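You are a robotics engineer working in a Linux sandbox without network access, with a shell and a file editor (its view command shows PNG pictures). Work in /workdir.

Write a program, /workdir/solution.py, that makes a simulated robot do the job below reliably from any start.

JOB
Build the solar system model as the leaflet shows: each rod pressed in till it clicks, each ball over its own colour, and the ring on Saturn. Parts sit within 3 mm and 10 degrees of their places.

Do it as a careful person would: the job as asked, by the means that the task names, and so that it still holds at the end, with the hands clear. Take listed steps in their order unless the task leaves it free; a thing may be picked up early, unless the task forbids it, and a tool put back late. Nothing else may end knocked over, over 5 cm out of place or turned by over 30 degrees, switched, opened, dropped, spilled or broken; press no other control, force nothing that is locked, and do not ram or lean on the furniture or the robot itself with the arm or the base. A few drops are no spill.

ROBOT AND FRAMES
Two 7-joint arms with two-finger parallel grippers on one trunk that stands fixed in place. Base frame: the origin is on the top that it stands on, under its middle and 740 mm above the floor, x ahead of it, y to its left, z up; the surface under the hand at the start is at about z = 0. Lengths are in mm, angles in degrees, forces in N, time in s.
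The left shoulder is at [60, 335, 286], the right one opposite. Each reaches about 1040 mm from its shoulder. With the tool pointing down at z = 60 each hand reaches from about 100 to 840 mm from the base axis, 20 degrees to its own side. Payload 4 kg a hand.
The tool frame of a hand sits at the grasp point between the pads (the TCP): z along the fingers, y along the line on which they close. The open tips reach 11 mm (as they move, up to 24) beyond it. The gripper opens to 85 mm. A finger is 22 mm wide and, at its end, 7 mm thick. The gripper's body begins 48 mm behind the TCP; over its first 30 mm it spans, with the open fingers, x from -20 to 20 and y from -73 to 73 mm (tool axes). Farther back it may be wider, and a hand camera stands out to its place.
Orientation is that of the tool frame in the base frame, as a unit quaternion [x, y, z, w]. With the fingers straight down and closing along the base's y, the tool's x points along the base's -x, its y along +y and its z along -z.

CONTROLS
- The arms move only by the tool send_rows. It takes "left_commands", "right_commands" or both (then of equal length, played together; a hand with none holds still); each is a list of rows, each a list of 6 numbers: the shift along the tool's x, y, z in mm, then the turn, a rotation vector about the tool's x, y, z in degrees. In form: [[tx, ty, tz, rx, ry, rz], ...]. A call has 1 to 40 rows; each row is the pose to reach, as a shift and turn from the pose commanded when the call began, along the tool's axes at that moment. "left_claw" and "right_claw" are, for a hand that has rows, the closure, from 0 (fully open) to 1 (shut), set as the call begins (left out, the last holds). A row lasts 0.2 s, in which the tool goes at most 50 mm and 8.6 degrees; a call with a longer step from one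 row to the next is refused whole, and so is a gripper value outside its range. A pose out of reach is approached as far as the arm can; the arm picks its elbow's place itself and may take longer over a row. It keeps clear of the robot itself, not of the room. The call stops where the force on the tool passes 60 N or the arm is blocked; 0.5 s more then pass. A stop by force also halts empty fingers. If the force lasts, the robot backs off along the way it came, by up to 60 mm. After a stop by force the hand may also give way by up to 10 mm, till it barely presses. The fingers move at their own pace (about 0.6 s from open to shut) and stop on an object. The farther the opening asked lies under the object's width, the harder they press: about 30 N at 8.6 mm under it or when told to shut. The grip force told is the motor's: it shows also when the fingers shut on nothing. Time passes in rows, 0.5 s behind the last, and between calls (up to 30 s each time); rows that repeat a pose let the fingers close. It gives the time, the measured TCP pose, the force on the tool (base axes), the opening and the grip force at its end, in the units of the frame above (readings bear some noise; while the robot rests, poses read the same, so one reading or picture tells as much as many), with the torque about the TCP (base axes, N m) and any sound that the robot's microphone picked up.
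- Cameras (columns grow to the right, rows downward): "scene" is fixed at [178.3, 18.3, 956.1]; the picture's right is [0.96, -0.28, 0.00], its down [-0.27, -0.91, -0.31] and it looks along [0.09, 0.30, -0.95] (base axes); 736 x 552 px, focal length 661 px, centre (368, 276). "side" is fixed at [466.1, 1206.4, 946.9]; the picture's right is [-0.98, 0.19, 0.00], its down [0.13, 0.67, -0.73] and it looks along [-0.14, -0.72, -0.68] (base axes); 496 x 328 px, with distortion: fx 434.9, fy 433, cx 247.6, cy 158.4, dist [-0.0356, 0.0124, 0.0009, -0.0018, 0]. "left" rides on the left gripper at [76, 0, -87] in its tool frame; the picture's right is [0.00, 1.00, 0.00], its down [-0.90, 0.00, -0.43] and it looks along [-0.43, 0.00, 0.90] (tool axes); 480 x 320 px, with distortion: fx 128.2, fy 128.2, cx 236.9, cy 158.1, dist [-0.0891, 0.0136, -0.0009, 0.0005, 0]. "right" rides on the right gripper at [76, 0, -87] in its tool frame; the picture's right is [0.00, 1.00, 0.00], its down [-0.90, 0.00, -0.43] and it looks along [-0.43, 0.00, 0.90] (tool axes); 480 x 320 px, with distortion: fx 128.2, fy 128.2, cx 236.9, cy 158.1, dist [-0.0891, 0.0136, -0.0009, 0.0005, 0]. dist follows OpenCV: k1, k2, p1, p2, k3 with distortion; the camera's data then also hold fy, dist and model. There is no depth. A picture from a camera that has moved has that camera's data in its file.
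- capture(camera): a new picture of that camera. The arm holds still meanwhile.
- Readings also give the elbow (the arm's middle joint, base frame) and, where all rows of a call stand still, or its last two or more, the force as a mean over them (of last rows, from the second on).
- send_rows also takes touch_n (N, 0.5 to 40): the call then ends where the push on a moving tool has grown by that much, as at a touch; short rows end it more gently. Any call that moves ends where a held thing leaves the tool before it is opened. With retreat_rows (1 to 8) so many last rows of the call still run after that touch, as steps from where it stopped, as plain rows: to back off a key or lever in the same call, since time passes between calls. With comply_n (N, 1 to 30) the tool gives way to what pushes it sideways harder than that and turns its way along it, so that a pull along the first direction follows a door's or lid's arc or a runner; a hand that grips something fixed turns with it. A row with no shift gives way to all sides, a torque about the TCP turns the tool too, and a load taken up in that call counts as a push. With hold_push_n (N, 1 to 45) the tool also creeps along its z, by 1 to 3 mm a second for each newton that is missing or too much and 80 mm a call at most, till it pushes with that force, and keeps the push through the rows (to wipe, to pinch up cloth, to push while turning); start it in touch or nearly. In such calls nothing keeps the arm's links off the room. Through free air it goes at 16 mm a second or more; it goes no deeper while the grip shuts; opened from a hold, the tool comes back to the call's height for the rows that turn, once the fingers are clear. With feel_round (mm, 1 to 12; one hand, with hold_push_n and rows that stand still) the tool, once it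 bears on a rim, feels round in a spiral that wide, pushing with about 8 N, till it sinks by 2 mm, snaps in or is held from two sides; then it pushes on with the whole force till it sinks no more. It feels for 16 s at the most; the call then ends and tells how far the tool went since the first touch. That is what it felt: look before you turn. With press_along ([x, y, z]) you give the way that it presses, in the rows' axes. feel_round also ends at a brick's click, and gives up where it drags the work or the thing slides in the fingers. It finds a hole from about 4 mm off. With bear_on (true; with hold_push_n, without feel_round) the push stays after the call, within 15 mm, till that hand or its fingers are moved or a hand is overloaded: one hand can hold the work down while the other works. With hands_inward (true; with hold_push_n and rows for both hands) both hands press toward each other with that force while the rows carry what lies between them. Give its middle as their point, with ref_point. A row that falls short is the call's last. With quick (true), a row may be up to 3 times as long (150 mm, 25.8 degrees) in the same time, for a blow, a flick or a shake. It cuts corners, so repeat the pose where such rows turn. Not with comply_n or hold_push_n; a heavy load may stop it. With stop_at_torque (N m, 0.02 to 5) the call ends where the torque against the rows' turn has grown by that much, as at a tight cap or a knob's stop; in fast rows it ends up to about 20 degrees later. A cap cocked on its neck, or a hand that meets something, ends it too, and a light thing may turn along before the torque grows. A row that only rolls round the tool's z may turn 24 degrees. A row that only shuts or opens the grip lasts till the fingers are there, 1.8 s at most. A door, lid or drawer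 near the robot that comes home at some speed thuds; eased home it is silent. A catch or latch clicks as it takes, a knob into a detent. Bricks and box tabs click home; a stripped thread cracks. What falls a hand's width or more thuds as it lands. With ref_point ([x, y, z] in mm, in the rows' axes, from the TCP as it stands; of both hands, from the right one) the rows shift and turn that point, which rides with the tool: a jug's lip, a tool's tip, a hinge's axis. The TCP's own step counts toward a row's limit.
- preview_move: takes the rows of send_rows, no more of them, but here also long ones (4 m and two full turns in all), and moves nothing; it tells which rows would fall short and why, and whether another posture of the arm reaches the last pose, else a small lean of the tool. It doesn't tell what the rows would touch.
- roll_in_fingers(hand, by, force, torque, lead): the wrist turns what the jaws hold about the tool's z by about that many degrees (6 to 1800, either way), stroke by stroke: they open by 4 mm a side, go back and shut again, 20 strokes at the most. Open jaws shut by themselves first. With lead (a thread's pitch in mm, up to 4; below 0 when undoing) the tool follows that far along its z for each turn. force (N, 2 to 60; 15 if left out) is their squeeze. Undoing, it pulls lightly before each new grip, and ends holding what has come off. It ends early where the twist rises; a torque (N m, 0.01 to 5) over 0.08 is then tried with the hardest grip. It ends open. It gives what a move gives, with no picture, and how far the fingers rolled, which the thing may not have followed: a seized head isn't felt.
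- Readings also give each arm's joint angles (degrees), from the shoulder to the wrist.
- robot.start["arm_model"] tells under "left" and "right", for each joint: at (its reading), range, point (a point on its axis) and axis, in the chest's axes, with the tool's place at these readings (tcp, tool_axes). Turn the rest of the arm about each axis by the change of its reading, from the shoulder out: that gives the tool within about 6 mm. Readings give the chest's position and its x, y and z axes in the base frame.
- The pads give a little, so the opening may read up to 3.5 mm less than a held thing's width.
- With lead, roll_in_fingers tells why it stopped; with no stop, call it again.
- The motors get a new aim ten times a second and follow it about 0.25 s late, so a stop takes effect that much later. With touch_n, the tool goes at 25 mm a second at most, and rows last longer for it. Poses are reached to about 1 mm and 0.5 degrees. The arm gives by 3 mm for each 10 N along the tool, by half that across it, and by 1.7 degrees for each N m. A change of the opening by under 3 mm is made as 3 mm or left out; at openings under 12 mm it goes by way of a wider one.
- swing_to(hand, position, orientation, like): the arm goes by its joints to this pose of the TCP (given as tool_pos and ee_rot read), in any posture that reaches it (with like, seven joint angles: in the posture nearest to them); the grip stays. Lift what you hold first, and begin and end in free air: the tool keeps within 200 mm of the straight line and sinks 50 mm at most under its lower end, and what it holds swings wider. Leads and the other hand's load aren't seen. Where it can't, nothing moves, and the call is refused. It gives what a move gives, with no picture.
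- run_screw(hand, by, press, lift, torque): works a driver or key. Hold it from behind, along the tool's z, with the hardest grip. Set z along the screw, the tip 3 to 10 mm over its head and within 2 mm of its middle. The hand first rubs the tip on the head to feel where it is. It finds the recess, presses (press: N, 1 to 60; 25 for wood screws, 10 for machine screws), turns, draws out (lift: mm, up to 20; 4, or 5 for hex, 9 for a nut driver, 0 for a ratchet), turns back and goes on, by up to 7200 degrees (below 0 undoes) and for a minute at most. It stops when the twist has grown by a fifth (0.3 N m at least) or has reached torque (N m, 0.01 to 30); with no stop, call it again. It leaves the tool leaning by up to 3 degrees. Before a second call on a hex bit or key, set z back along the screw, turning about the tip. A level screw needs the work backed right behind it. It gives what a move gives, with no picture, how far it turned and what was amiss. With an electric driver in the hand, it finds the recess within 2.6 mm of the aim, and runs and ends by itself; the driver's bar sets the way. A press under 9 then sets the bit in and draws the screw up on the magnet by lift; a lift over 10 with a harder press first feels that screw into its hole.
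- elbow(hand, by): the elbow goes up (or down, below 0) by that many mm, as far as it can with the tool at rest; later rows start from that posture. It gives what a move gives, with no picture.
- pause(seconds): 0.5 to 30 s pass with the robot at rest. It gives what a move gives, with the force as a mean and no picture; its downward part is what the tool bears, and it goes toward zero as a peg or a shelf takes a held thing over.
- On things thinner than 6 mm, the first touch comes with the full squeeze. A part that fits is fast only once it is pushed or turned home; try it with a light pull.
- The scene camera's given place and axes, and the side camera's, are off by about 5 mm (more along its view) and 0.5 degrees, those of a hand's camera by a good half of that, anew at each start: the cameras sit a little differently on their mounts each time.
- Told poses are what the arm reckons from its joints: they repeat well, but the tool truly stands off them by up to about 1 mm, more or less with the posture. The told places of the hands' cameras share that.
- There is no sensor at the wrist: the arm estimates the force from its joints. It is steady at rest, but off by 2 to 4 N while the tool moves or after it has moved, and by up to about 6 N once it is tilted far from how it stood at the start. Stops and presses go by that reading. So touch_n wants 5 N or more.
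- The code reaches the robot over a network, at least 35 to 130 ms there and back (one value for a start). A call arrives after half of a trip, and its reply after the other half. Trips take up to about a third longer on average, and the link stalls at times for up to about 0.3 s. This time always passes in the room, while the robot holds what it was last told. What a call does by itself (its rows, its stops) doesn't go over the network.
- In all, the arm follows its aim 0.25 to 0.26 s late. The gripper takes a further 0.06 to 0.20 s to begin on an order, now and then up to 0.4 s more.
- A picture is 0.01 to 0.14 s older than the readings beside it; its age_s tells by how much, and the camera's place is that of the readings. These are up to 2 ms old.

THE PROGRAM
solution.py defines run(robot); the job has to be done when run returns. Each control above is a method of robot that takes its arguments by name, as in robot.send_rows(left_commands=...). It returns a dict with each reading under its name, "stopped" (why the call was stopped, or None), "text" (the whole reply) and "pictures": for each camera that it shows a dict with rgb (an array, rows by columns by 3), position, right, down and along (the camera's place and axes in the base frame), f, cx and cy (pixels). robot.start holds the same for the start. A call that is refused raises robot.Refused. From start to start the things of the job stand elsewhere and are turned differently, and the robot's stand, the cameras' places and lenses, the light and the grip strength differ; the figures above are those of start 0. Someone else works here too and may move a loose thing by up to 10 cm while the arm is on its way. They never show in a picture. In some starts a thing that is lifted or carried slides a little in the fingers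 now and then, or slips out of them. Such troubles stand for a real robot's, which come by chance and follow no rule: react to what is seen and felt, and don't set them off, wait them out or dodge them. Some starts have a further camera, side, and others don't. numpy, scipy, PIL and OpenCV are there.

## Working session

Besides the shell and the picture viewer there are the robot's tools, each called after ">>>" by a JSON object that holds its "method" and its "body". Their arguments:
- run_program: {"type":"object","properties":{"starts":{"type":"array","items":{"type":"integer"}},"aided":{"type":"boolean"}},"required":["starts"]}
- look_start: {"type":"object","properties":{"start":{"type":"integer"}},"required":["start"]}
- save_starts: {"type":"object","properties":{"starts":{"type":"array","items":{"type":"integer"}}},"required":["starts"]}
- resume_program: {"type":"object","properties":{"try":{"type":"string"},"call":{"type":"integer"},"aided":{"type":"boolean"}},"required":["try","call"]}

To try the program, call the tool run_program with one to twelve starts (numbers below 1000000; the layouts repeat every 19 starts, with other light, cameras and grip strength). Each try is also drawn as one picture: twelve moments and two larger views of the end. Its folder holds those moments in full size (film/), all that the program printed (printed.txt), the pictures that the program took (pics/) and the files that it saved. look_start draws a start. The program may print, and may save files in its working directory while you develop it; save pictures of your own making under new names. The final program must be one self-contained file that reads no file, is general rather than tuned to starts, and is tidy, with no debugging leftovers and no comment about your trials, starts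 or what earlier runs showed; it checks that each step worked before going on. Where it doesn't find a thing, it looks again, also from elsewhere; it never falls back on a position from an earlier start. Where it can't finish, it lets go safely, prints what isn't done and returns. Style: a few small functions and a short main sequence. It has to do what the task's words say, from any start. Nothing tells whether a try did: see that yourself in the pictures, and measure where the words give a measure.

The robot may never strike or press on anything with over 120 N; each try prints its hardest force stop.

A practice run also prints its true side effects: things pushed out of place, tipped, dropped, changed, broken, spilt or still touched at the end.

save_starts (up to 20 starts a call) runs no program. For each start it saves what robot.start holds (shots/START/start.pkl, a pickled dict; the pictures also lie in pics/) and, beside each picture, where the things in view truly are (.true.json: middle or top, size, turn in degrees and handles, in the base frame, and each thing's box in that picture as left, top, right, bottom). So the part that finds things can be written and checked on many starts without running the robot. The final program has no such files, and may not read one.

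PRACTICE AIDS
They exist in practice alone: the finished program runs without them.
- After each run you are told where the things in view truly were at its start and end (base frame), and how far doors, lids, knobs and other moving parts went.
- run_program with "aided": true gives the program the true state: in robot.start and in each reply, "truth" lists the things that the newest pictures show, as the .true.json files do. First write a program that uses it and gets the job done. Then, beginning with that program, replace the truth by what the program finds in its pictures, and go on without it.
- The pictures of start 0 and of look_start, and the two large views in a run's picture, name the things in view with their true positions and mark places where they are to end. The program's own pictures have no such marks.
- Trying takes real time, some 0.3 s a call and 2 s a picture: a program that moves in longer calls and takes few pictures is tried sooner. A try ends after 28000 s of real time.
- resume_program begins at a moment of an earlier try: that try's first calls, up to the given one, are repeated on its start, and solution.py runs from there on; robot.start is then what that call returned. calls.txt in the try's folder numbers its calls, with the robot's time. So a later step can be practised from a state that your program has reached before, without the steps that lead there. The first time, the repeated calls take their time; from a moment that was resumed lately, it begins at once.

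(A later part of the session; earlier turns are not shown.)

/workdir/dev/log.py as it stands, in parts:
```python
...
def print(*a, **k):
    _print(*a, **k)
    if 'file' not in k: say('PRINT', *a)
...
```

```bash
cd /workdir && cat dev/p3_move.py; sed -n 300,335p dev/p4_job.py; cat dev/log.py dev/resume.py
```

```text
# ---------------------------------------------------------------- moving
# A pose is the TCP's x, y and z, the yaw of the hand's camera side, and the fingers' tilt toward that side.

SHOULDERS = {"left": np.array([60.0, 335.0, 286.0]), "right": np.array([60.0, -335.0, 286.0])}
JOINT_SIGNS = {"left": np.array([-1, 1, 1, 1, 1, 1, 1]), "right": np.array([1, 1, -1, 1, -1, 1, -1])}
PARKING = {"left": (300, 660, 330, 50, 0), "right": (220, -110, 330, 55, 0)}
UPPER_ARM, FOREARM, HAND_LENGTH, FULL_OPENING, CAMERA = 421.0, 314.0, 310.0, 85.0, np.array([76.0, 0.0, -87.0])
RISE, YAWS = np.array([0.0, 0.0, 1.0, 0.0, 0.0]), np.arange(0, 360, 7.5)

ROBOT_BODY = np.concatenate([  # the left arm's column and shoulder; the camera mast's foot, bracket and pole
    beads((60, 330, 0), (60, 330, 240), 52), beads((60, 335, 280), (60, 335, 290), 96),
    beads((0, 0, 0), (0, 0, 40), 54), beads((-100, 0, 92), (34, 0, 92), 38), beads((-20, 0, 115), (-130, 0, 700), 25)])
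BOUNDS = np.array([(0, 0, -1, -TRAY_TOP), (0.707, -0.707, 0, 420)])  # the table and the wall as planes (normal, offset)


class Setback(Exception):
    """A step has not worked."""


def tool_axes(pose):
    """The tool's x, y and z as columns."""
    ahead, tilt = heading(pose[..., 3]), np.radians(pose[..., 4:5])
    x = np.cos(tilt) * ahead + np.sin(tilt) * UP
    z = np.sin(tilt) * ahead - np.cos(tilt) * UP
    return np.stack([x, np.cross(z, x), z], -1)


def poses_at(point, hold, tilts, yaws=YAWS):
    """Poses of these tilts and yaws in which hold, a point in the tool's axes, lies on point."""
    poses = np.array([(0, 0, 0, yaw, tilt) for tilt in tilts for yaw in yaws], float)
    poses[:, :3] = point - tool_axes(poses) @ hold
    return poses


def righting_tilt(axis):
    """The tilt at which a direction in the tool's axes points as far up as it can."""
    return np.degrees(np.arctan2(axis[..., 0], -axis[..., 2]))


def tip(opening):
    """How far the fingers reach beyond the TCP."""
    return 11 + 57 * (np.sqrt(1 - (opening / 114 - 0.105) ** 2) - 0.767)


def hand_boxes(opening):
    """Boxes (x, y and z ranges in the tool's axes) round one half of the hand, the finger's three first."""
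    t, h = tip(opening), opening / 2
    return np.reshape([
        (-11, 11, h, h + 7.5, t - 38, t), (-11, 11, h, h + 12, t - 42, t - 14),
        (-18, 18, h + 2, h + 30, t - 56, t - 38), (-20, 20, 8, 0.4 * h + 56, -80, t - 52), (-20, 20, 0, 30, -80, -48),
        (-42, 42, 0, 60, -110, -72), (-46, 46, 0, 46, -340, -110),
        (58, 98, 0, 18, -118, -74), (30, 78, 0, 46, -180, -135), (-66, -30, 0, 28, -150, -95)], (-1, 3, 2))


def corners(boxes):
    """The corners of the boxes and of their mirror images in the other half of the hand."""
    half = np.array([list(itertools.product(*box)) for box in boxes])
    return np.concatenate([half, half * [1, -1, 1]])


def clearance(positions, axes, opening, spheres, load=None):
    """For each place of the tool, the least gap between the hand, with its load, and the obstacles."""
    boxes = hand_boxes(opening)
    local = (spheres[:, :3] - positions[:, None]) @ axes
    local[..., 1] = np.abs(local[..., 1])
    gaps = [(np.linalg.norm(local - local.clip(*box.T), axis=-1) - spheres[:, 3]).min(1)
            for box in (*boxes, *([load.box] if load else []))]
    body = positions[:, None] + corners(boxes[2:]).reshape(-1, 3) @ axes.transpose(0, 2, 1)
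    return np.minimum(np.min(gaps, 0), (BOUNDS[:, 3] - body @ BOUNDS[:, :3].T).min((1, 2)))


def crowding(gap, wanted):
    """The cost of a gap: none from the wanted one on, 1 at half of it, and prohibitive at a touch."""
    return (2 * np.maximum(1 - gap / wanted, 0)) ** 2 + 5 * np.maximum(1.5 - gap, 0)


def cheapest(options):
    """Of pairs (cost, choice), the one that costs least."""
    return min(options, key=lambda option: option[0])


def detours(start, goal):
    """Poses beside and above the straight line between two poses, turned like the one or the other."""
    way = goal[:3] - start[:3]
    aside = unit(np.cross(UP, way))
    for along, side, height, ends in itertools.product((0.3, 0.7), (-90, 0, 90), (130, 190, 250), (start, goal)):
        yield np.r_[(start[:3] + along * way + side * aside)[:2], height, ends[3:]]


def turned(order, *angles):
    return Rotation.from_euler(order, np.stack(angles, -1), degrees=True)


class Load:
    """How a part sits in a hand: its middle, its axis and a box round it, in the tool's axes.

    At tilt the part is upright; at resting_tilt it is to be set down."""
    def __init__(self, part, position, axes, resting_tilt):
        self.part, self.middle, self.axis = part, (part.pos - position) @ axes * [1, 0, 1], part.axis @ axes
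        self.tilt, self.resting_tilt = righting_tilt(self.axis), resting_tilt
        reach = np.maximum(np.abs(part.foot * self.axis), part.width / 2)
        self.box = np.c_[self.middle - reach, self.middle + reach]


class Hand:
    """One arm. pose and frame are the pose and the axes last commanded; barred lists poses it has failed to reach."""
    def __init__(self, robot, side):
        self.robot, self.side, self.shoulder, self.mount = robot, side, SHOULDERS[side], np.zeros(6)
        self.load, self.barred, self.clicked = None, [], False
        parked = np.array(PARKING["left" if side == "right" else "right"][:3])
        self.other_hand = beads(parked + 50 * UP, parked + HAND_LENGTH * UP, 80)
        self.read(robot.start)
        self.take_stock()

    def read(self, reply):
        self.pos = np.array(reply[f"{self.side}_tool_pos"], float)
        self.axes = Rotation.from_quat(reply[f"{self.side}_ee_rot"]).as_matrix()
        self.force = np.array(reply[f"{self.side}_ft_force"], float)
        self.opening, self.elbow_height = reply[f"{self.side}_opening"], reply[f"{self.side}_elbow"][2]
        self.stopped = reply["stopped"]
        self.clicked |= bool(re.search("heard.*(snap|click)", reply["text"]))
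        if self.load and (self.opening < self.load.part.width / 2 or "left the tool" in (self.stopped or "")):
            self.load = None
            self.take_stock()
            raise Setback("it slipped out of the fingers")

    def take_stock(self):
        self.pose = np.r_[self.pos, bearing(np.cross(UP, self.axes[:, 1])), righting_tilt(UP @ self.axes)]
        self.frame = self.axes

    def joints(self, poses):
        """The joint angles that reach the poses with the elbow straight up."""
        axes = tool_axes(poses)
        x, y, z = (poses[:, :3] - HAND_LENGTH * axes[..., 2] - self.shoulder).T
        span = np.sqrt(x * x + y * y + z * z).clip(150, UPPER_ARM + FOREARM - 1)
        lift = np.arccos((span ** 2 + UPPER_ARM ** 2 - FOREARM ** 2) / (2 * span * UPPER_ARM))
        bend = np.arccos((span ** 2 - UPPER_ARM ** 2 - FOREARM ** 2) / (2 * UPPER_ARM * FOREARM))
        swing, pitch, bend = np.degrees([np.arctan2(y, x), np.arctan2(np.hypot(x, y), z) - lift, bend])
        wrist = turned("ZY", swing, pitch + bend).inv() * Rotation.from_matrix(axes * [-1, -1, 1])
        return np.c_[swing, pitch, 0 * swing, bend, wrist.as_euler("ZYZ", degrees=True)]

    def sweep(self, start, end, count=16):
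        """The tool's positions and axes, and the joint angles, while these go evenly from one pose to the other."""
        q = np.linspace(*self.joints(np.array([start, end])), count).T
        upper, fore = turned("ZY", q[0], q[1]), turned("ZY", q[0], q[1] + q[3])
        tool = fore * turned("ZYZ", q[4], q[5], q[6] + 180)
        wrists = self.shoulder + upper.apply(UPPER_ARM * UP) + fore.apply(FOREARM * UP)
        return wrists + tool.apply(HAND_LENGTH * UP), tool.as_matrix(), q.T

    def strain(self, poses):
        """The cost of poses for the joints: large near their limits, near a straight wrist, and behind the mast."""
        swing, _, _, bend, twist, flex, roll = self.joints(poses).T
        excess = [abs(swing) - 90, 4 * (bend - 141), 35 - bend, 2 * (22 - flex), flex - 105,
                  abs(twist) - 135, abs(roll) - 150]
        cost = (roll / 250) ** 2 + (twist / 200) ** 2 + sum((np.maximum(e, 0) / 4) ** 2 for e in excess)
        for pose in self.barred:
            apart = np.linalg.norm(tool_axes(poses) - tool_axes(pose), axis=(1, 2)) / 0.6
            cost += 5 * np.exp(-apart ** 2 - (np.linalg.norm(poses[:, :3] - pose[:3], axis=1) / 80) ** 2)
        return cost

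    def rate(self, poses, opening, spheres, margin=14, lifts=(0, 15, 30, 45)):
        """The cost of coming down to each of the poses, from the arm's joints and from what stands near."""
        cost = np.max([self.strain(poses + lift * RISE) for lift in lifts], 0)
        easy, spheres = poses[cost < 10], np.r_[spheres, self.other_hand]
        gaps = [clearance(easy[:, :3] + lift * UP, tool_axes(easy), opening, spheres) for lift in lifts]
        cost[cost < 10] += crowding(np.min(gaps, 0), margin)
        return cost

    def send(self, rows, **options):
        self.read(self.robot.send_rows(**{f"{self.side}_commands": np.asarray(rows).tolist()}, **options))

    def push(self, shift, step=1.5, **options):
        """Goes straight on by shift, where the hand may meet something."""
        count, way = min(1 + int(np.linalg.norm(shift) / step), 40), unit(shift)
        self.send(np.linspace(0, np.r_[shift @ self.frame, 0, 0, 0], count + 1)[1:], **options)
        self.pose = self.pose + np.r_[way * ((self.pos - self.pose[:3]) @ way) if self.stopped else shift, 0, 0]

    def give_up(self, pose, why):
        self.barred.append(pose)
        self.take_stock()
        raise Setback(f"the {self.side} hand did not get there ({why})")

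    def check_arrival(self):
        if self.stopped or np.linalg.norm(self.pos - self.pose[:3]) > 6:
            self.give_up(self.pose, self.stopped or "out of reach")

    def move(self, point, step=30.0):
        """Goes straight to a point through free air."""
        self.push(point[:3] - self.pose[:3], step)
        self.check_arrival()

    def rise(self, height, step=10.0):
        """Goes straight up; where the arm cannot, it draws back along its fingers instead."""
        self.push(height * UP, step)
        if self.stopped or np.linalg.norm(self.pos - self.pose[:3]) > 6:
            self.take_stock()
            self.move(self.pos - height * self.axes[:, 2], step)

    def swing(self, goal):
        """Goes to a pose by the joints, elbow up; in stages where the way bows much or a load is turned far."""
        positions, _, postures = self.sweep(self.pose, goal)
        sag = self.shoulder[2] + UPPER_ARM * np.cos(np.radians(postures[0, 1])) - self.elbow_height
        if sag > 25:
            self.read(self.robot.elbow(hand=self.side, by=float(sag)))
        bow = np.linalg.norm(positions - np.linspace(self.pose[:3], goal[:3], len(positions)), axis=1).max()
        turn = np.ptp(postures, axis=0).max() if self.load else 0
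        for position, axes, posture in list(zip(*self.sweep(self.pose, goal, 2 + int(max(bow, turn) / 120))))[1:]:
            self.read(self.robot.swing_to(
                hand=self.side, position=position.tolist(), orientation=Rotation.from_matrix(axes).as_quat().tolist(),
                like=(posture * JOINT_SIGNS[self.side]).tolist()))
            if self.stopped:
                break
        self.pose, self.frame = goal, tool_axes(goal)
        self.check_arrival()

    def route(self, goal, spheres, roundabout):
        """Poses to swing through, from above the hand to above goal, that keep the hand and its load clear."""
        def gaps(positions, axes, *_):
            return clearance(positions, axes, self.opening, np.r_[spheres, self.other_hand], self.load)

        def crossing(start, end):
            return 8 * crowding(gaps(*self.sweep(start, end)), 35).mean()

        def lifted(pose):
            poses = pose + np.outer((0, 30, 60, 100, 150), RISE)
            trouble = self.strain(poses) / 2 + 1.5 * crowding(gaps(poses[:, :3], tool_axes(poses)), 35)
            return list(zip(np.maximum.accumulate(trouble) + poses[:, 2] / 300, poses))

        starts, ends = lifted(self.pose), lifted(goal)
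        cost, direct = cheapest((a + crossing(start, end) + b, [start, end]) for a, start in starts for b, end in ends)
        room, options = gaps(*self.sweep(*direct)), [(cost + 100 * roundabout, direct)]
        for via in detours(self.pose, goal) if roundabout or room.min() < min(20, room[0] - 3, room[-1] - 3) else []:
            effort = self.strain(via[None])[0] + via[2] / 300
            if effort < 3:
                a, start = cheapest((a + crossing(pose, via), pose) for a, pose in starts)
                b, end = cheapest((b + crossing(pose, via), pose) for b, pose in ends)
                options.append((a + effort + b, [start, via, end]))
        return cheapest(options)[1]

    def travel(self, goal, spheres, roundabout=False):
        """Rises, crosses over, and comes down at goal; by a detour where the robot refuses the first way."""
        if np.abs(goal - self.pose).max() < 0.5:
            return
        start, *others = self.route(goal, spheres, roundabout)
        if start[2] > self.pose[2]:
            self.rise(start[2] - self.pose[2], 30)
        try:
            for pose in others:
                self.swing(pose)
        except self.robot.Refused as refusal:
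            if roundabout:
                self.give_up(goal, refusal)
            self.take_stock()
            self.travel(goal, spheres, roundabout=True)
        if self.pose[2] > goal[2]:
            self.move(goal)

    def grip(self, opening):
        self.load = None
        self.send(np.zeros((4, 6)), **{f"{self.side}_claw": float(np.clip(1 - opening / FULL_OPENING, 0, 1))})

    def look(self):
        fingers = self.pos + corners(hand_boxes(self.opening)[:5]) @ self.axes.T
        return View(self.robot.capture(camera=self.side)["pictures"][self.side], self.mount, fingers)
        raise Setback("no hand can get at it")
    return hands[which], poses[best], final[best]


def plan_grasp(bench, part, hands):
    return plan_direct(bench, part, hands) or plan_turn(bench, part, hands)


def locate(bench, part, views, reach=0):
    """Notes the part's exact place from close views, in which it is first sought within reach."""
    expected, pointing, part.pos = part.pos, part.axis, part.pos if views and not reach else None
    if views and reach:
        spot(bench, views, part, around(expected, reach), 2.5)
    score = 0 if part.pos is None else spot(bench, views, part, around(part.pos, 16), 1.5)
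    if score < 0.25 or score * fit_part(views, part, [3, 3, 1.5 if part.strayed else 0.3]) < 0.15:
        part.rule_out(expected)
        raise Setback("it is not where it was thought to be")
    if isinstance(part, Rod):
        part.lost |= abs(part.axis @ pointing) < 0.7
        part.axis = part.axis if part.lost or part.axis @ pointing > 0 else -part.axis
        level = bench.floor(part.pos + part.underside()).max() + ROD_RADIUS
        if abs(part.axis[2]) < 0.1 and abs(part.pos[2] - level) < 3:
            part.pos, part.axis = np.r_[part.pos[:2], level], heading(bearing(part.axis))


def measure(bench, hand, part, grasp):
    """Looks at the part from the left, from the right and from straight on."""
    views, spheres, axes = [], bench.crowd(part.pos), tool_axes(grasp)
    for side in (-1, 1, 0):
        sights = [(16 - 0.3 * back, side * aside, 70 + back) for back in (0, 25, 50, 80) for aside in (70, 45)]
        poses = np.array([np.r_[part.pos - axes @ sight, grasp[3:]] for sight in sights])
        cost = hand.rate(poses, hand.opening, spheres, 25, [0]) + np.arange(len(poses)) * 0.05
        if cost.min() < 3 or not (side or views):
            hand.travel(poses[cost.argmin()], spheres)
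            views.append(hand.look())
    locate(bench, part, views)


# ======================= development logging (not part of the final program)
import pickle, time, traceback, functools
np.set_printoptions(precision=1, suppress=True, linewidth=200)
DEV = dict(t=0, truth=None, n=0, views=[], bench=None, part=None, calls=0, score=0, stage=None)
_out = open('trace.txt', 'w')
def say(*a): print(f"[{DEV['calls']} {DEV['t']:.0f}]", *a, flush=True, file=_out)
_print = print
def print(*a, **k):
    _print(*a, **k)
    if 'file' not in k: say('PRINT', *a)
def true_of(part, near=None):
    T = DEV['truth'] or []
    key = 'planet ring' if part.name == 'ring' else {'white': 'short rod', 'grey': 'medium rod', 'black': 'long rod'}[part.name.split()[0]] if isinstance(part, Rod) else part.name
    c = [t for t in T if t['name'] == key]
    near = part.pos if near is None else near
    if not c or near is None: return None
    t = min(c, key=lambda t: np.linalg.norm(np.array(t['centre']) - near))
    return (np.array(t['centre']) - near, t['tilt']) if np.linalg.norm(np.array(t['centre']) - near) < 40 or not isinstance(part, Rod) else None
def record(cam, h=None):
    b = DEV['bench']
    DEV['views'].append(dict(call=DEV['calls'], hand=cam, pos=h and h.pos, R=h and h.axes, opening=h and h.opening, mount=(h.mount if h else b.scene_mount).copy(), pic=DEV['pic'], truth=DEV['truth'],
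        part=DEV['part'] and DEV['part'].name, stage=DEV.get('stage'), disc=b.disc, rack=b.rack, tray=b.tray, stand=b.stand, hold=h and h.load and (h.load.middle, h.load.tilt), parts={p.name: (p.pos, p.axis, p.done) for p in b.parts}, mounts={k: x.mount.copy() for k, x in b.hands.items()}, scene_mount=b.scene_mount.copy(), nests=[r.nest for r in b.rods], leaflet=b.leaflet))
class Spy:
    def __init__(s, robot): s.r = robot; s.start = robot.start; s.Refused = robot.Refused
    def __getattr__(s, name):
        def call(**kw):
            if DEV['calls'] >= DEV.get('cap', 1500): raise RuntimeError('call cap')
            r = getattr(s.r, name)(**kw); DEV['calls'] += 1
            DEV['t'] = r.get('t', DEV['t'])
            if name == 'elbow': say('   ELBOW', kw, r[kw['hand'] + '_joint angles'])
            if name == 'capture':
                DEV['truth'] = r.get('truth'); DEV['pic'] = r['pictures'][kw['camera']]
                if kw['camera'] == 'scene': record('scene')
            extra = [l for l in r['text'].split('\n') if l and not l.startswith(('left_', 'right_', 'chest', 't:', 'left joints', 'right joints', 'truth', 'stops so far')) and 'force on the tool changed' not in l]
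            if extra and name != 'capture': say('   !', ' | '.join(e[:160] for e in extra))
            return r
        return call
def wrap(owner, name, after, before=None):
    f = owner[name] if isinstance(owner, dict) else getattr(owner, name)
    def g(*a, **k):
        if before: before(*a, **k)
        r = f(*a, **k); after(r, *a, **k); return r
    owner.__setitem__(name, g) if isinstance(owner, dict) else setattr(owner, name, g)
G = globals()
nop = lambda *a, **k: None
wrap(Hand, 'look', lambda v, h: record(h.side, h))
wrap(Bench, '__init__', lambda r, b, *a: DEV.update(bench=b))
def stage(name): return lambda *a, **k: DEV.update(stage=name)
wrap(G, 'calibrate', lambda r, *a: say('calib', np.round(r[0], 2).tolist(), r[1], f'{r[2]:.2f}', len(a[0])))
wrap(G, 'spot', lambda r, b, v, p, *a, **k: (DEV.update(score=r), DEV['stage'] == 'search' and say(f'   search {r:.2f}', p.pos, p.axis.round(2).tolist(), true_of(p))))
wrap(G, 'fit_part', lambda r, v, p, *a: say(f'   fit {len(v)}v score {DEV["score"]:.2f} sup {r:.2f}', p.pos, '' if p.upright else p.axis.round(2).tolist(), 'moved', p.pos - DEV['rough'], 'true', true_of(p)), lambda v, p, *a: DEV.update(rough=p.pos.copy()))
wrap(G, 'fit_disc', lambda r, v, rough, *a, **k: DEV.get('stage') in ('carry', 'install') and say('   disc', None if r is None else (r[:4] - rough[:4]).round(1)))
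wrap(G, 'get_ready', lambda r, b: say('ready', b.scene_mount[:3], b.leaflet, {p.name[:3]: true_of(p) and true_of(p)[0][:2].round().tolist() for p in b.parts[8:]}))
wrap(G, 'install', nop, lambda b, p: (DEV.update(part=p, stage='install'), say('==', p.name)))
wrap(G, 'spot_hole', lambda r, v, p: say(f'   hole {len(v)}v dark {r[1]:.2f} tilt {np.degrees(np.arccos(-r[0][2])):.0f}', (-r[0]).round(2).tolist(), 'believed', p.axis.round(2).tolist(), 'true', true_of(p)))
wrap(G, 'plan_turn', lambda r, *a: say('   turn', r[0].side, r[1], r[2].round()))
wrap(G, 'put_down', lambda r, b, h: say('   put', h.pose, DEV['part'].pos, DEV['part'].axis.round(2).tolist()))
for _n in ('examine', 'measure', 'search', 'confirm', 'let_go', 'put_down'): wrap(G, _n, nop, stage(_n))
wrap(G, 'take', lambda r, b, h, *a: say('   took', h.side, h.pose, 'open', h.opening, 'hold', h.load.middle, f'{h.load.tilt:.1f}'), stage('take'))
wrap(G, 'carry', lambda r, *a: say('   seat', r), stage('carry'))
def _push(r, h, shift, *a, **k):
    if DEV.get('stage') == 'lower' and 'touch_n' in k and (h.stopped or k.get('step') != 4):
        d = h.pos - DEV['seat'][:3]; DEV['hops'].append(f"({d[0]:.1f},{d[1]:.1f}){d[2]:.1f}{'' if h.stopped else 'n'}")
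    if DEV.get('stage') == 'press': DEV['hops'].append(f"{h.pos[2] - DEV['seat'][2]:.1f}/{h.force[2]:.0f}")
wrap(Hand, 'push', _push)
wrap(G, 'lower_in', nop, lambda h, p, s, *a: DEV.update(stage='lower', hops=[], seat=s))
_li = lower_in
def lower_in(*a):
    try: return _li(*a)
    finally: say('   hops', *DEV['hops']); DEV['stage'] = 'after'
_ph = press_home
def press_home(b, h, rod):
    DEV.update(stage='press', hops=[], seat=b.goal(rod) + (rod.foot + tip(0)) * UP)
    try: return _ph(b, h, rod)
    finally: say('   press', h.pose[3:], *DEV['hops']); DEV['stage'] = 'after'
wrap(G, 'review', lambda r, b: say('review', [p.name for p in b.parts if not p.done]), lambda b: DEV.update(stage='review'))
wrap(G, 'likeness', lambda r, v, p, c: DEV['stage'] == 'review' and say('   like', p.name, f'{r.max():.2f}'))
wrap(Hand, 'route', lambda r, h, g, s, ra: len(r) > 2 and say("   via" + " REFUSED" * ra, h.side, *r))
_run = run
def run(robot):
    t0 = time.time()
    try: _run(Spy(robot))
    except Exception: print(traceback.format_exc())
    finally:
        pickle.dump(DEV['views'], open('log.pkl', 'wb')); print('end', f'{time.time() - t0:.0f} s real, cpu {time.process_time():.0f}')
# usage: resume.py RUN CALL [names of parts to do, in order] -> dev/x_res.py
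import sys, base64
exec(open('/workdir/dev/lib.py').read())
run, call, order = sys.argv[1], int(sys.argv[2]), sys.argv[3:]
ls = [l for l in L(run) if l['call'] <= call]
for r, c in zip(order[::2], order[1::2]): ls += [l for l in L(r) if l['call'] <= int(c)]
last = ls[-1]
first = [l for l in ls if l['hand'] == 'scene' and l['part'] is None][-1]
after = next(l for l in ls if l['part'])
mounts = last.get('mounts') or {h: next((l['mount'] for l in ls[::-1] if l['hand'] == h), np.zeros(6)) for h in ('left', 'right')}
def pp(v): return (v[0], v[1], v[2]) if len(v) == 3 else (v[0], UP, v[1])
pic = dict(first['pic']); png = base64.b64encode(cv2.imencode('.png', np.array(pic.pop('rgb')))[1]).decode()
def lit(x):
    if isinstance(x, np.ndarray): return f'np.array({x.tolist()})'
    if isinstance(x, dict): return '{' + ', '.join(f'{k!r}: {lit(v)}' for k, v in x.items()) + '}'
    if isinstance(x, (tuple, list)): return '[' + ', '.join(map(lit, x)) + ']'
    return repr(x.item() if isinstance(x, np.generic) else x)
S = dict(nests=last["nests"], leaflet=last["leaflet"], disc=last['disc'], rack=last['rack'], tray=last['tray'], stand=last['stand'], scene_mount=first['mount'], mounts=mounts, pic=pic,
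         parts={k: pp(v) for k, v in last['parts'].items()}, first={k: pp(v) for k, v in after['parts'].items()})
open('/workdir/dev/x_res.py', 'w').write(f'''
S = {lit(S)}
PNG = {png!r}
def restore(robot):
    import base64
    b = Bench(robot)
    b.disc, b.rack, b.tray, b.stand, b.scene_mount = (S[k] for k in ('disc', 'rack', 'tray', 'stand', 'scene_mount'))
    for k, h in b.hands.items(): h.mount = S['mounts'][k]
    b.first_view = View(dict(S['pic'], rgb=cv2.imdecode(np.frombuffer(base64.b64decode(PNG), np.uint8), cv2.IMREAD_UNCHANGED)), b.scene_mount)
    b.leaflet = spot_leaflet(b.first_view)
    for p in b.parts: p.pos, p.axis, p.done = S['first'][p.name]
    b.first_view.hide(b.known())
    for p in b.parts: p.pos, p.axis, p.done = S['parts'][p.name]
    for r, n in zip(b.rods, S["nests"]): r.nest = n
    
    return b
''')
print({k: (v[0] if v[0] is None else v[0].round().tolist(), v[2]) for k, v in S['parts'].items()})
```

```bash
cd /workdir && ls runs/032_start211/pics | head -8; ls runs/032_start211/pics | grep png | sed 's/.png//' | tr '\n' ' ' | cut -c1-2600; echo; cat runs/032_start211/pics/$(ls runs/032_start211/pics | grep json | sed -n 20p) | cut -c1-600; echo; sed -n 28,260p runs/032_start211/calls.txt | awk '{printf "%s:%s:%s ", $1,int($2),substr($4,1,2)}'; cat dev/mont.py dev/lib.py
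```

```text
000_left.json
000_left.png
000_right.json
000_right.png
000_scene.json
000_scene.png
000_side.json
000_side.png
000_left 000_right 000_scene 000_side 005_scene 006_scene 009_left 012_left 014_left 017_left 019_left 024_right 028_right 031_right 034_right 036_right 039_scene 040_scene 044_left 046_left 050_left 061_left 1000_left 1003_scene 1004_scene 1005_scene 1006_scene 1009_left 1013_left 1017_left 1021_left 1025_left 1028_left 1038_scene 1039_scene 1042_left 1045_left 1049_left 104_left 1053_left 1057_left 1060_left 106_left 1072_scene 1073_scene 1076_left 1080_left 1084_left 1087_left 108_left 1090_left 1094_left 1098_scene 1099_scene 1101_left 1105_left 1109_left 1113_left 1117_left 1121_left 1133_scene 1134_scene 1136_left 1140_left 1144_left 1148_left 1152_left 1156_left 1168_scene 1169_scene 1171_left 1175_left 1179_left 1183_left 1187_left 1191_left 1204_scene 1205_scene 1207_left 1210_left 1214_left 1218_left 1222_left 1226_left 1238_left 123_scene 1242_left 1246_left 124_scene 1250_left 1254_left 1257_left 1266_scene 1267_scene 126_right 1270_left 1274_left 1278_left 1282_left 1286_left 1289_left 1299_left 1303_left 1307_left 130_left 1311_left 1315_left 1319_left 1329_scene 1330_scene 1333_left 1337_left 133_left 1341_left 1345_left 1349_left 1353_left 1364_left 1368_left 136_left 1372_left 1376_left 1380_left 1384_left 1397_scene 1398_scene 1401_left 1405_left 1408_left 1411_left 1415_left 1419_left 141_left 1430_left 1434_left 1438_left 1442_left 1446_left 1448_left 144_left 1459_left 1464_left 1468_left 1472_left 1475_left 1479_left 148_left 159_scene 160_scene 162_right 165_right 168_right 171_right 174_right 176_right 179_right 192_scene 193_scene 195_right 199_left 202_left 206_left 210_left 213_left 217_left 228_scene 229_scene 231_right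 234_right 237_right 240_right 242_right 244_right 247_right 258_scene 259_scene 261_right 267_left 271_left 274_left 278_left 283_left 286_left 300_scene 301_scene 303_left 306_left 310_left 314_left 318_left 323_left 332_scene 333_scene 336_left 340_left 344_left 348_left 351_left 356_left 368_left 372_left 375_left 387_left 402_left 407_left 410_left 421_left 435_left 440_left 443_left 455_scene 456_scene 458_left 461_left 464_left 468_left 473_left 476_left 487_scene 488_scene 490_left 493_left 496_left 500_left 505_left 508_left 520_scene 521_scene 523_left 526_left 529_left 533_left 538_left 541_left 551_scene 552_scene 554_left 557_left 560_left 564_left 569_left 572_left 581_scene 582_scene 584_left 587_left 590_left 594_left 599_left 602_left 611_scene 612_scene 614_left 617_left 620_left 624_left 629_left 632_left 650_left 654_left 657_left 669_left 684_left 688_left 693_left 705_left 719_left 723_left

{"position": [319.3, 658.6, 171.4], "right": [0.9914, -0.131, 0.003], "down": [-0.1032, -0.7661, 0.6343], "along": [-0.0808, -0.6292, -0.7731], "f": 128.2, "cx": 236.9, "cy": 158.1, "fy": 128.2, "dist": [-0.0891, 0.0136, -0.0009, 0.0005, 0], "model": "radial", "age_s": 0.123}

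28:106:ca 29:108:ca 30:122:se 31:125:sw 32:125:ca 33:127:sw 34:128:ca 35:128:se 36:130:sw 37:130:ca 38:131:sw 39:132:se 40:135:se 41:136:se 42:137:se 43:139:se 44:140:se 45:141:se 46:145:sw 47:145:ca 48:147:se 49:149:se 50:150:se 51:151:se 52:153:se 53:154:se 54:154:se 55:156:se 56:157:se 57:158:se 58:160:se 59:161:se 60:161:se 61:163:se 62:164:se 63:165:se 64:167:se 65:168:se 66:168:se 67:170:se 68:171:se 69:172:se 70:175:se 71:177:se 72:178:se 73:180:se 74:181:sw 75:183:se 76:184:se 77:185:se 78:186:se 79:187:se 80:189:se 81:191:se 82:194:sw 83:195:se 84:196:ca 85:198:sw 86:198:ca 87:199:sw 88:199:ca 89:201:sw 90:202:se 91:205:se 92:206:se 93:207:se 94:209:se 95:210:se 96:212:se 97:215:sw 98:216:se 99:218:se 100:221:sw 101:221:ca 102:221:ca 103:230:sw 104:230:ca 105:250:sw 106:253:sw 107:254:ca 108:255:se 109:258:sw 110:258:ca 111:262:sw 112:263:se 113:263:ca 114:264:se 115:266:sw 116:267:se 117:268:ca 118:269:se 119:271:sw 120:271:ca 121:279:sw 122:281:se 123:281:ca 124:285:se 125:287:se 126:295:sw 127:298:se 128:299:se 129:301:se 130:303:se 131:304:se 132:307:sw 133:307:ca 134:307:ca 135:316:sw 136:316:ca 137:337:sw 138:337:ca 139:339:se 140:344:sw 141:345:ca 142:350:sw 143:351:sw 144:351:ca 145:355:sw 146:355:ca 147:357:sw 148:357:ca 149:358:se 150:362:sw 151:363:ca 152:370:sw 153:372:se 154:374:sw 155:375:se 156:378:se 157:379:se 158:381:se 159:382:se 160:384:se 161:385:se 162:388:sw 163:388:ca 164:388:ca 165:397:sw 166:398:ca 167:419:sw 168:422:sw 169:422:ca 170:425:sw 171:425:se 172:426:ca 173:427:se 174:429:sw 175:430:se 176:430:ca 177:431:se 178:433:sw 179:434:se 180:434:ca 181:435:se 182:438:sw 183:438:ca 184:443:sw 185:445:se 186:445:ca 187:449:se 188:451:se 189:455:sw 190:458:se 191:459:se 192:461:se 193:463:se 194:464:se 195:467:sw 196:467:ca 197:467:ca 198:476:sw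 199:476:ca 200:499:sw 201:499:ca 202:504:sw 203:506:se 204:506:ca 205:511:sw 206:513:sw 207:513:ca 208:516:sw 209:517:ca 210:519:sw 211:519:ca 212:522:sw 213:524:se 214:524:ca 215:528:se 216:530:se 217:536:sw 218:538:se 219:539:se 220:541:se 221:543:se 222:545:se 223:548:sw 224:548:ca 225:549:ca 226:558:sw 227:558:ca 228:578:sw 229:581:sw 230:585:sw 231:586:se 232:586:ca 233:589:se 234:594:sw 235:595:sw 236:595:ca 237:598:sw 238:600:se 239:600:ca 240:601:se 241:603:sw 242:604:se 243:604:ca 244:607:se 245:609:sw 246:610:sw 247:610:ca 248:613:sw 249:615:se 250:615:ca 251:619:se 252:621:sw 253:624:se 254:625:se 255:627:se 256:628:se 257:629:se 258:631:se 259:635:sw 260:637:se import sys,cv2,numpy as np,glob
# usage: mont.py out scale cols [crop=x0,y0,x1,y1] files...
out,sc,cols=sys.argv[1],float(sys.argv[2]),int(sys.argv[3])
a=sys.argv[4:]; crop=None
if a[0].startswith('crop='): crop=list(map(int,a[0][5:].split(','))); a=a[1:]
ims=[]
for f in a:
    im=cv2.imread(f)
    if crop: im=im[crop[1]:crop[3],crop[0]:crop[2]]
    im=cv2.resize(im,None,fx=sc,fy=sc,interpolation=cv2.INTER_CUBIC)
    cv2.putText(im,f.split('/')[-1][:-4],(4,16),0,.5,(0,255,0),1)
    ims.append(im)
h=max(i.shape[0] for i in ims); w=max(i.shape[1] for i in ims)
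W=np.zeros((h*((len(ims)+cols-1)//cols),w*cols,3),np.uint8)
for k,i in enumerate(ims): W[h*(k//cols):h*(k//cols)+i.shape[0],w*(k%cols):w*(k%cols)+i.shape[1]]=i
cv2.imwrite(out,W)
import sys,pickle,json,glob,time,os
exec(''.join(open(f'/workdir/dev/{f}.py').read() for f in ('p1_kit','p2_see','p3_move','p4_job')))
np.set_printoptions(precision=1,suppress=True,linewidth=200)
def log(run): return pickle.load(open(glob.glob(f'/workdir/runs/{run:03d}_*/log.pkl')[0],'rb'))
def mk(l,blind=True):
    return View(l['pic'],l['mount'],l['pos']+corners(hand_boxes(l['opening'])[:5])@l['R'].T if blind else ())
def truth(l,name): return [t for t in l['truth'] or [] if t['name']==name]
def crop(l,centre,half=30,scale=7,pts=(),text=''):
    v=mk(l,False); c=np.int32(v.project(np.array(centre,float))); im=np.array(l['pic']['rgb'])[...,:3]
    im=cv2.copyMakeBorder(im,300,300,300,300,cv2.BORDER_CONSTANT); x,y=np.clip(c,-200,600)+300
    im=cv2.resize(im[y-half:y+half,x-half:x+half],None,fx=scale,fy=scale,interpolation=cv2.INTER_CUBIC)
    for P,col in zip(pts,[(255,0,0),(0,255,0),(0,128,255)]):
        for u in (v.project(P)-c+half+.5)*scale: cv2.circle(im,tuple(np.int32(u).tolist()),1,col,-1)
    cv2.putText(im,text or str(l['call']),(3,14),0,.5,(255,0,255),1)
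    return im
def sheet(ims,cols,path='/workdir/tmp/m1.png'):
    ims=list(ims); ims+=[np.zeros_like(ims[0])]*(-len(ims)%cols)
    cv2.imwrite(path,np.vstack([np.hstack(ims[i:i+cols]) for i in range(0,len(ims),cols)])[...,::-1])
def L(r): return pickle.load(open(f'/workdir/runs/{r}/log.pkl','rb'))
class R0: start=pickle.load(open('/workdir/shots/0/start.pkl','rb'))
def bench_at(l):
    b=Bench(R0); b.disc,b.rack,b.tray,b.stand=l['disc'],l['rack'],l['tray'],l['stand']
    b.leaflet=l.get('leaflet')
    for p in b.parts: p.pos,p.axis,p.done=l['parts'][p.name]
    return b,next((p for p in b.parts if p.name==l['part']),None)
def mk(l,blind=True):
    return View(l['pic'],l['mount'],l['pos']+corners(hand_boxes(l['opening'])[:5])@l['R'].T if blind and l['hand']!='scene' else ())
```

```bash
cd /workdir && P=runs/032_start211/pics; python3 dev/mont.py tmp/m1.png 1.0 3 $P/104_left.png $P/106_left.png $P/108_left.png $P/130_left.png $P/133_left.png $P/136_left.png $P/141_left.png $P/144_left.png $P/148_left.png; python3 dev/mont.py tmp/m2.png 1.3 3 crop=200,100,640,480 $P/040_scene.png $P/124_scene.png $P/160_scene.png $P/193_scene.png $P/229_scene.png $P/259_scene.png
```

```text
(no output)
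```

View /workdir/tmp/m1.png

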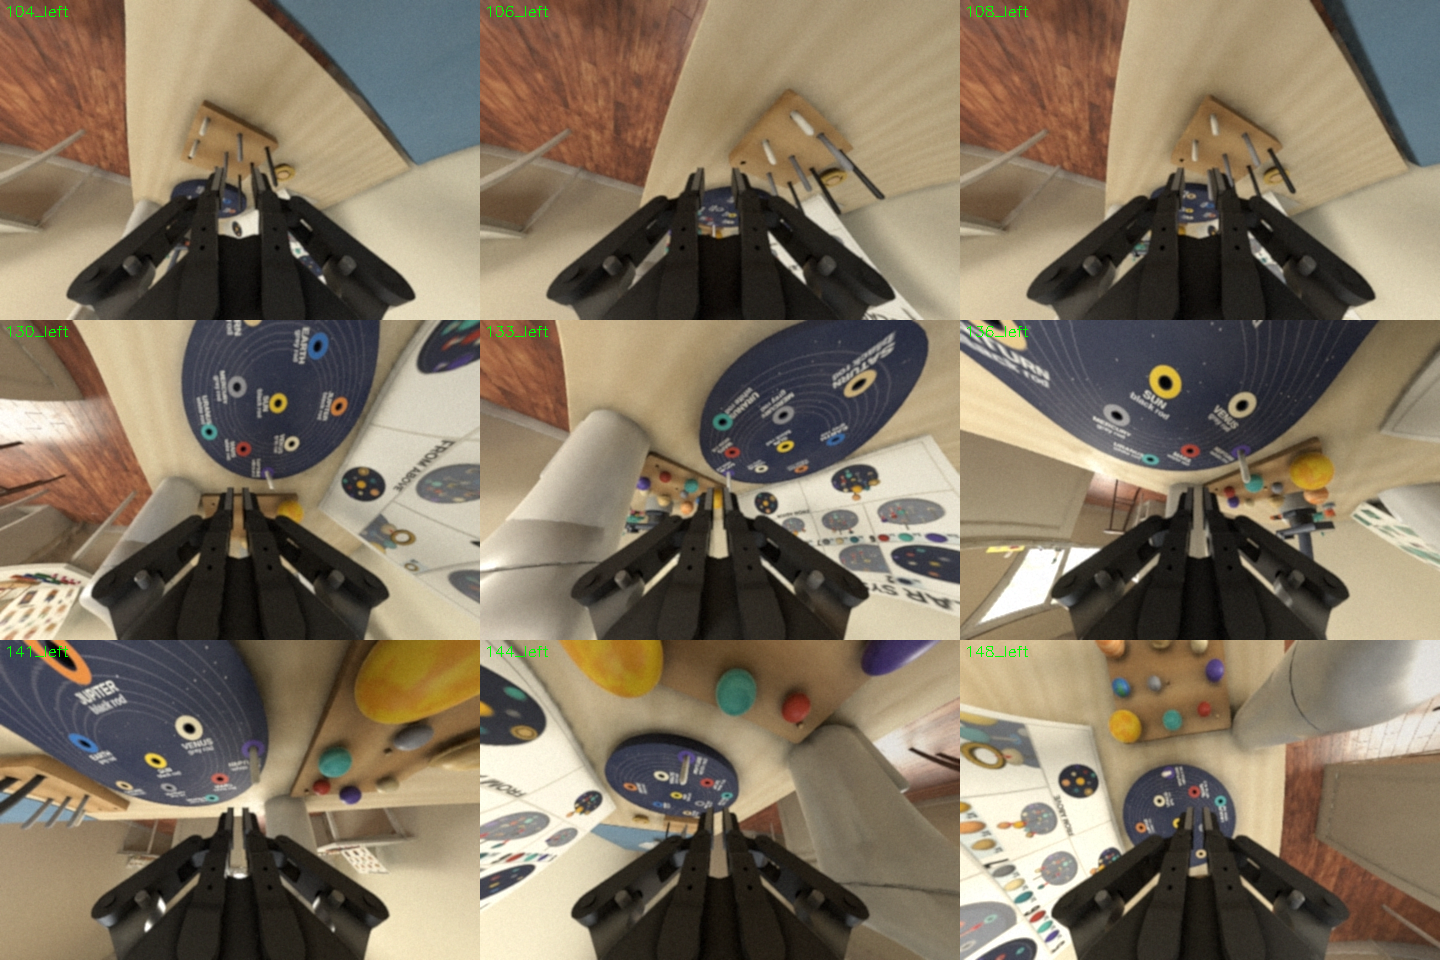

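View /workdir/tmp/m2.png

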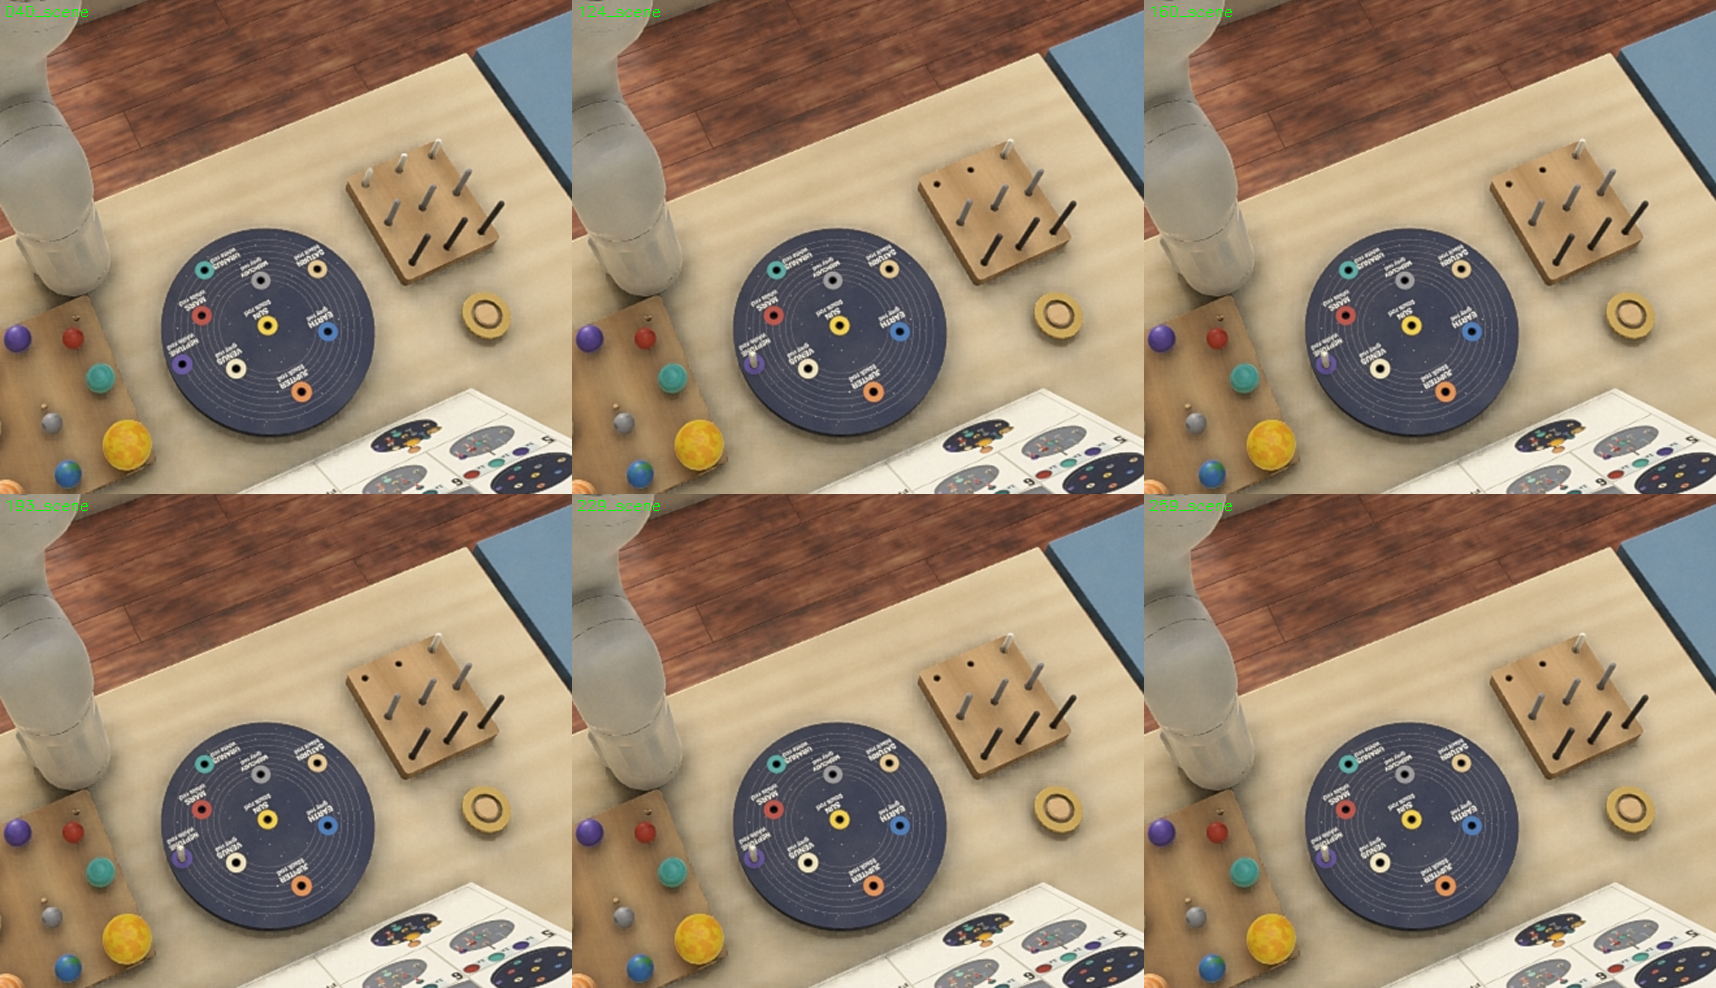

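```bash
cd /workdir && cp solution.py dev/clean_032.py && cat > solution.py <<'E'
import numpy as np
def show(r):
    print(' | '.join(l for l in r['text'].split('\n') if l and not l.startswith(('right_', 'chest', 'left_joint', 'left_elbow')))[:700])
def run(robot):
    show(robot.start)
    robot.capture(camera='left')
    show(robot.pause(seconds=1))
    o = robot.start['left_opening']
    show(robot.send_rows(left_commands=np.zeros((4, 6)).tolist(), left_claw=float(1 - (o + 8) / 85)))
    robot.capture(camera='left')
E
```

```text
(no output)
```

>>> {"method": "resume_program", "body": {"try": "032_start211", "call": 93}}

```text
start 211: the program ran to its end; ended at 211 s after 4 calls; force stops 0; side effects: none; picture: runs/033_start211/film.png
truly, at the start (base frame, mm): orbit disc middle [318.0, 328.0, 12.0], turned -131.0 degrees; sun ball middle [217.0, 139.0, 39.0], turned -135.0 degrees; mercury ball middle [125.0, 133.0, 23.0], turned -133.0 degrees; venus ball middle [25.0, 159.0, 25.0], turned -135.0 degrees; earth ball middle [166.0, 88.0, 26.0], turned -135.0 degrees; mars ball middle [106.0, 233.0, 24.0], turned -146.0 degrees; jupiter ball middle [115.0, 37.0, 35.0], turned -135.0 degrees; saturn ball middle [55.0, 98.0, 30.0], turned -135.0 degrees; uranus ball middle [157.0, 199.0, 28.0], turned -135.0 degrees; neptune ball middle [46.0, 209.0, 28.0], turned -135.0 degrees; planet ring middle [562.0, 435.0, 17.0], turned 135.0 degrees; long rod middle [460.0, 467.0, 57.0], turned 135.0 degrees; medium rod middle [417.0, 509.0, 46.0], turned 135.0 degrees; medium rod middle [453.0, 544.0, 46.0], turned 135.0 degrees; medium rod middle [488.0, 580.0, 46.0], turned 135.0 degrees; short rod middle [375.0, 552.0, 35.0], turned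 135.0 degrees
truly, at the end (base frame, mm): orbit disc middle [318.0, 328.0, 12.0], turned -131.0 degrees; sun ball middle [217.0, 139.0, 39.0], turned -135.0 degrees; mercury ball middle [125.0, 133.0, 23.0], turned -133.0 degrees; venus ball middle [25.0, 159.0, 25.0], turned -135.0 degrees; earth ball middle [166.0, 88.0, 26.0], turned -135.0 degrees; mars ball middle [106.0, 233.0, 24.0], turned -146.0 degrees; jupiter ball middle [115.0, 37.0, 35.0], turned -135.0 degrees; saturn ball middle [55.0, 98.0, 30.0], turned -135.0 degrees; uranus ball middle [157.0, 199.0, 28.0], turned -135.0 degrees; neptune ball middle [46.0, 209.0, 28.0], turned -135.0 degrees; planet ring middle [562.0, 435.0, 17.0], turned 135.0 degrees; long rod middle [460.0, 467.0, 57.0], turned 135.0 degrees; medium rod middle [417.0, 509.0, 46.0], turned 135.0 degrees; medium rod middle [453.0, 544.0, 46.0], turned 135.0 degrees; medium rod middle [488.0, 580.0, 46.0], turned 135.0 degrees; short rod middle [239.0, 249.0, 38.0], turned 38.0 degrees
t: 207.9 | left_tool_pos: [410.2, 591.3, 61.9] | left_ee_rot: [0.782, 0.599, -0.139, 0.106] | left_ft_force: [0.8, 0.9, 0.8] | left_mean force: [0.79, 0.9, 0.74] | left_ft_torque: [-0.2, 0.04, 0.02] | left_opening: 8.0 | left_grip_force: 33.8 | left joints allow a turn about the tool's z of: [260.0, -190.0]
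t: 209.6 | left_tool_pos: [410.2, 591.3, 61.9] | left_ee_rot: [0.782, 0.599, -0.138, 0.106] | left_ft_force: [0.9, 1.0, 0.9] | left_mean force: [0.87, 0.9, 0.8] | left_ft_torque: [-0.21, 0.03, 0.01] | left_opening: 8.0 | left_grip_force: 33.5
t: 211.2 | left_tool_pos: [410.2, 591.3, 61.9] | left_ee_rot: [0.782, 0.599, -0.138, 0.106] | left_ft_force: [0.7, 1.0, 0.6] | left_mean force: [0.74, 0.95, 0.65] | left_ft_torque: [-0.21, 0.04, 0.0] | left_opening: 15.6 | left_grip_force: 0.0 | left joints allow a turn about the tool's z of: [260.0, -190.0]
```

```bash
cd /workdir && for s in 211 208; do echo == $s; uniq -c runs/032_start$s/printed.txt | cut -c1-220 | head -24; done
```

```text
== 211
      1 white rod of uranus: it slipped out of the fingers
      4 white rod of uranus: the fingers did not close on it
      1 white rod of uranus: it slipped out of the fingers
      2 white rod of uranus: the fingers did not close on it
      1 grey rod of venus: it slipped out of the fingers
      5 grey rod of venus: the fingers did not close on it
     10 grey rod of venus: there is no room to set it down
      2 white rod of uranus: the fingers did not close on it
      1 white rod of uranus: it is not where it was thought to be
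      3 white rod of uranus: the fingers did not close on it
      1 white rod of uranus: the left hand did not get there (out of reach)
      1 white rod of uranus: the fingers met something on the way down
      1 grey rod of venus: the left hand did not get there (out of reach)
      1 grey rod of venus: the fingers met something on the way down
      2 grey rod of venus: the right hand did not get there (out of reach)
      1 grey rod of venus: the fingers did not close on it
      1 grey rod of venus: the left hand did not get there (stopped in row 4 (left hand): the force on the tool passed its limit at 64 N (the readings are from after the stop); the commanded pose is now the measured one)
      1 grey rod of venus: the left hand did not get there (stopped in row 4 (left hand): the force on the tool passed its limit at 63 N (the readings are from after the stop); the commanded pose is now the measured one)
      1 grey rod of venus: the fingers did not close on it
      1 Not done: white rod of uranus, grey rod of venus, uranus ball, venus ball
== 208
      1 grey rod of venus: it slipped out of the fingers
      7 grey rod of venus: the fingers met something on the way down
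      1 jupiter ball: it slipped out of the fingers
      7 jupiter ball: it is nowhere to be seen
      1 grey rod of venus: the fingers met something on the way down
      1 grey rod of venus: the left hand did not get there (stopped in row 6 (left hand): the force on the tool passed its limit at 65 N (the readings are from after the stop); the commanded pose is now the measured one)
      1 grey rod of venus: the left hand did not get there (out of reach)
      2 grey rod of venus: the fingers met something on the way down
      1 grey rod of venus: it is not where it was thought to be
      2 grey rod of venus: the fingers met something on the way down
      4 jupiter ball: it is not where it was thought to be
      1 jupiter ball: it is nowhere to be seen
      3 jupiter ball: it is not where it was thought to be
      1 Not done: grey rod of venus, venus ball, jupiter ball
```

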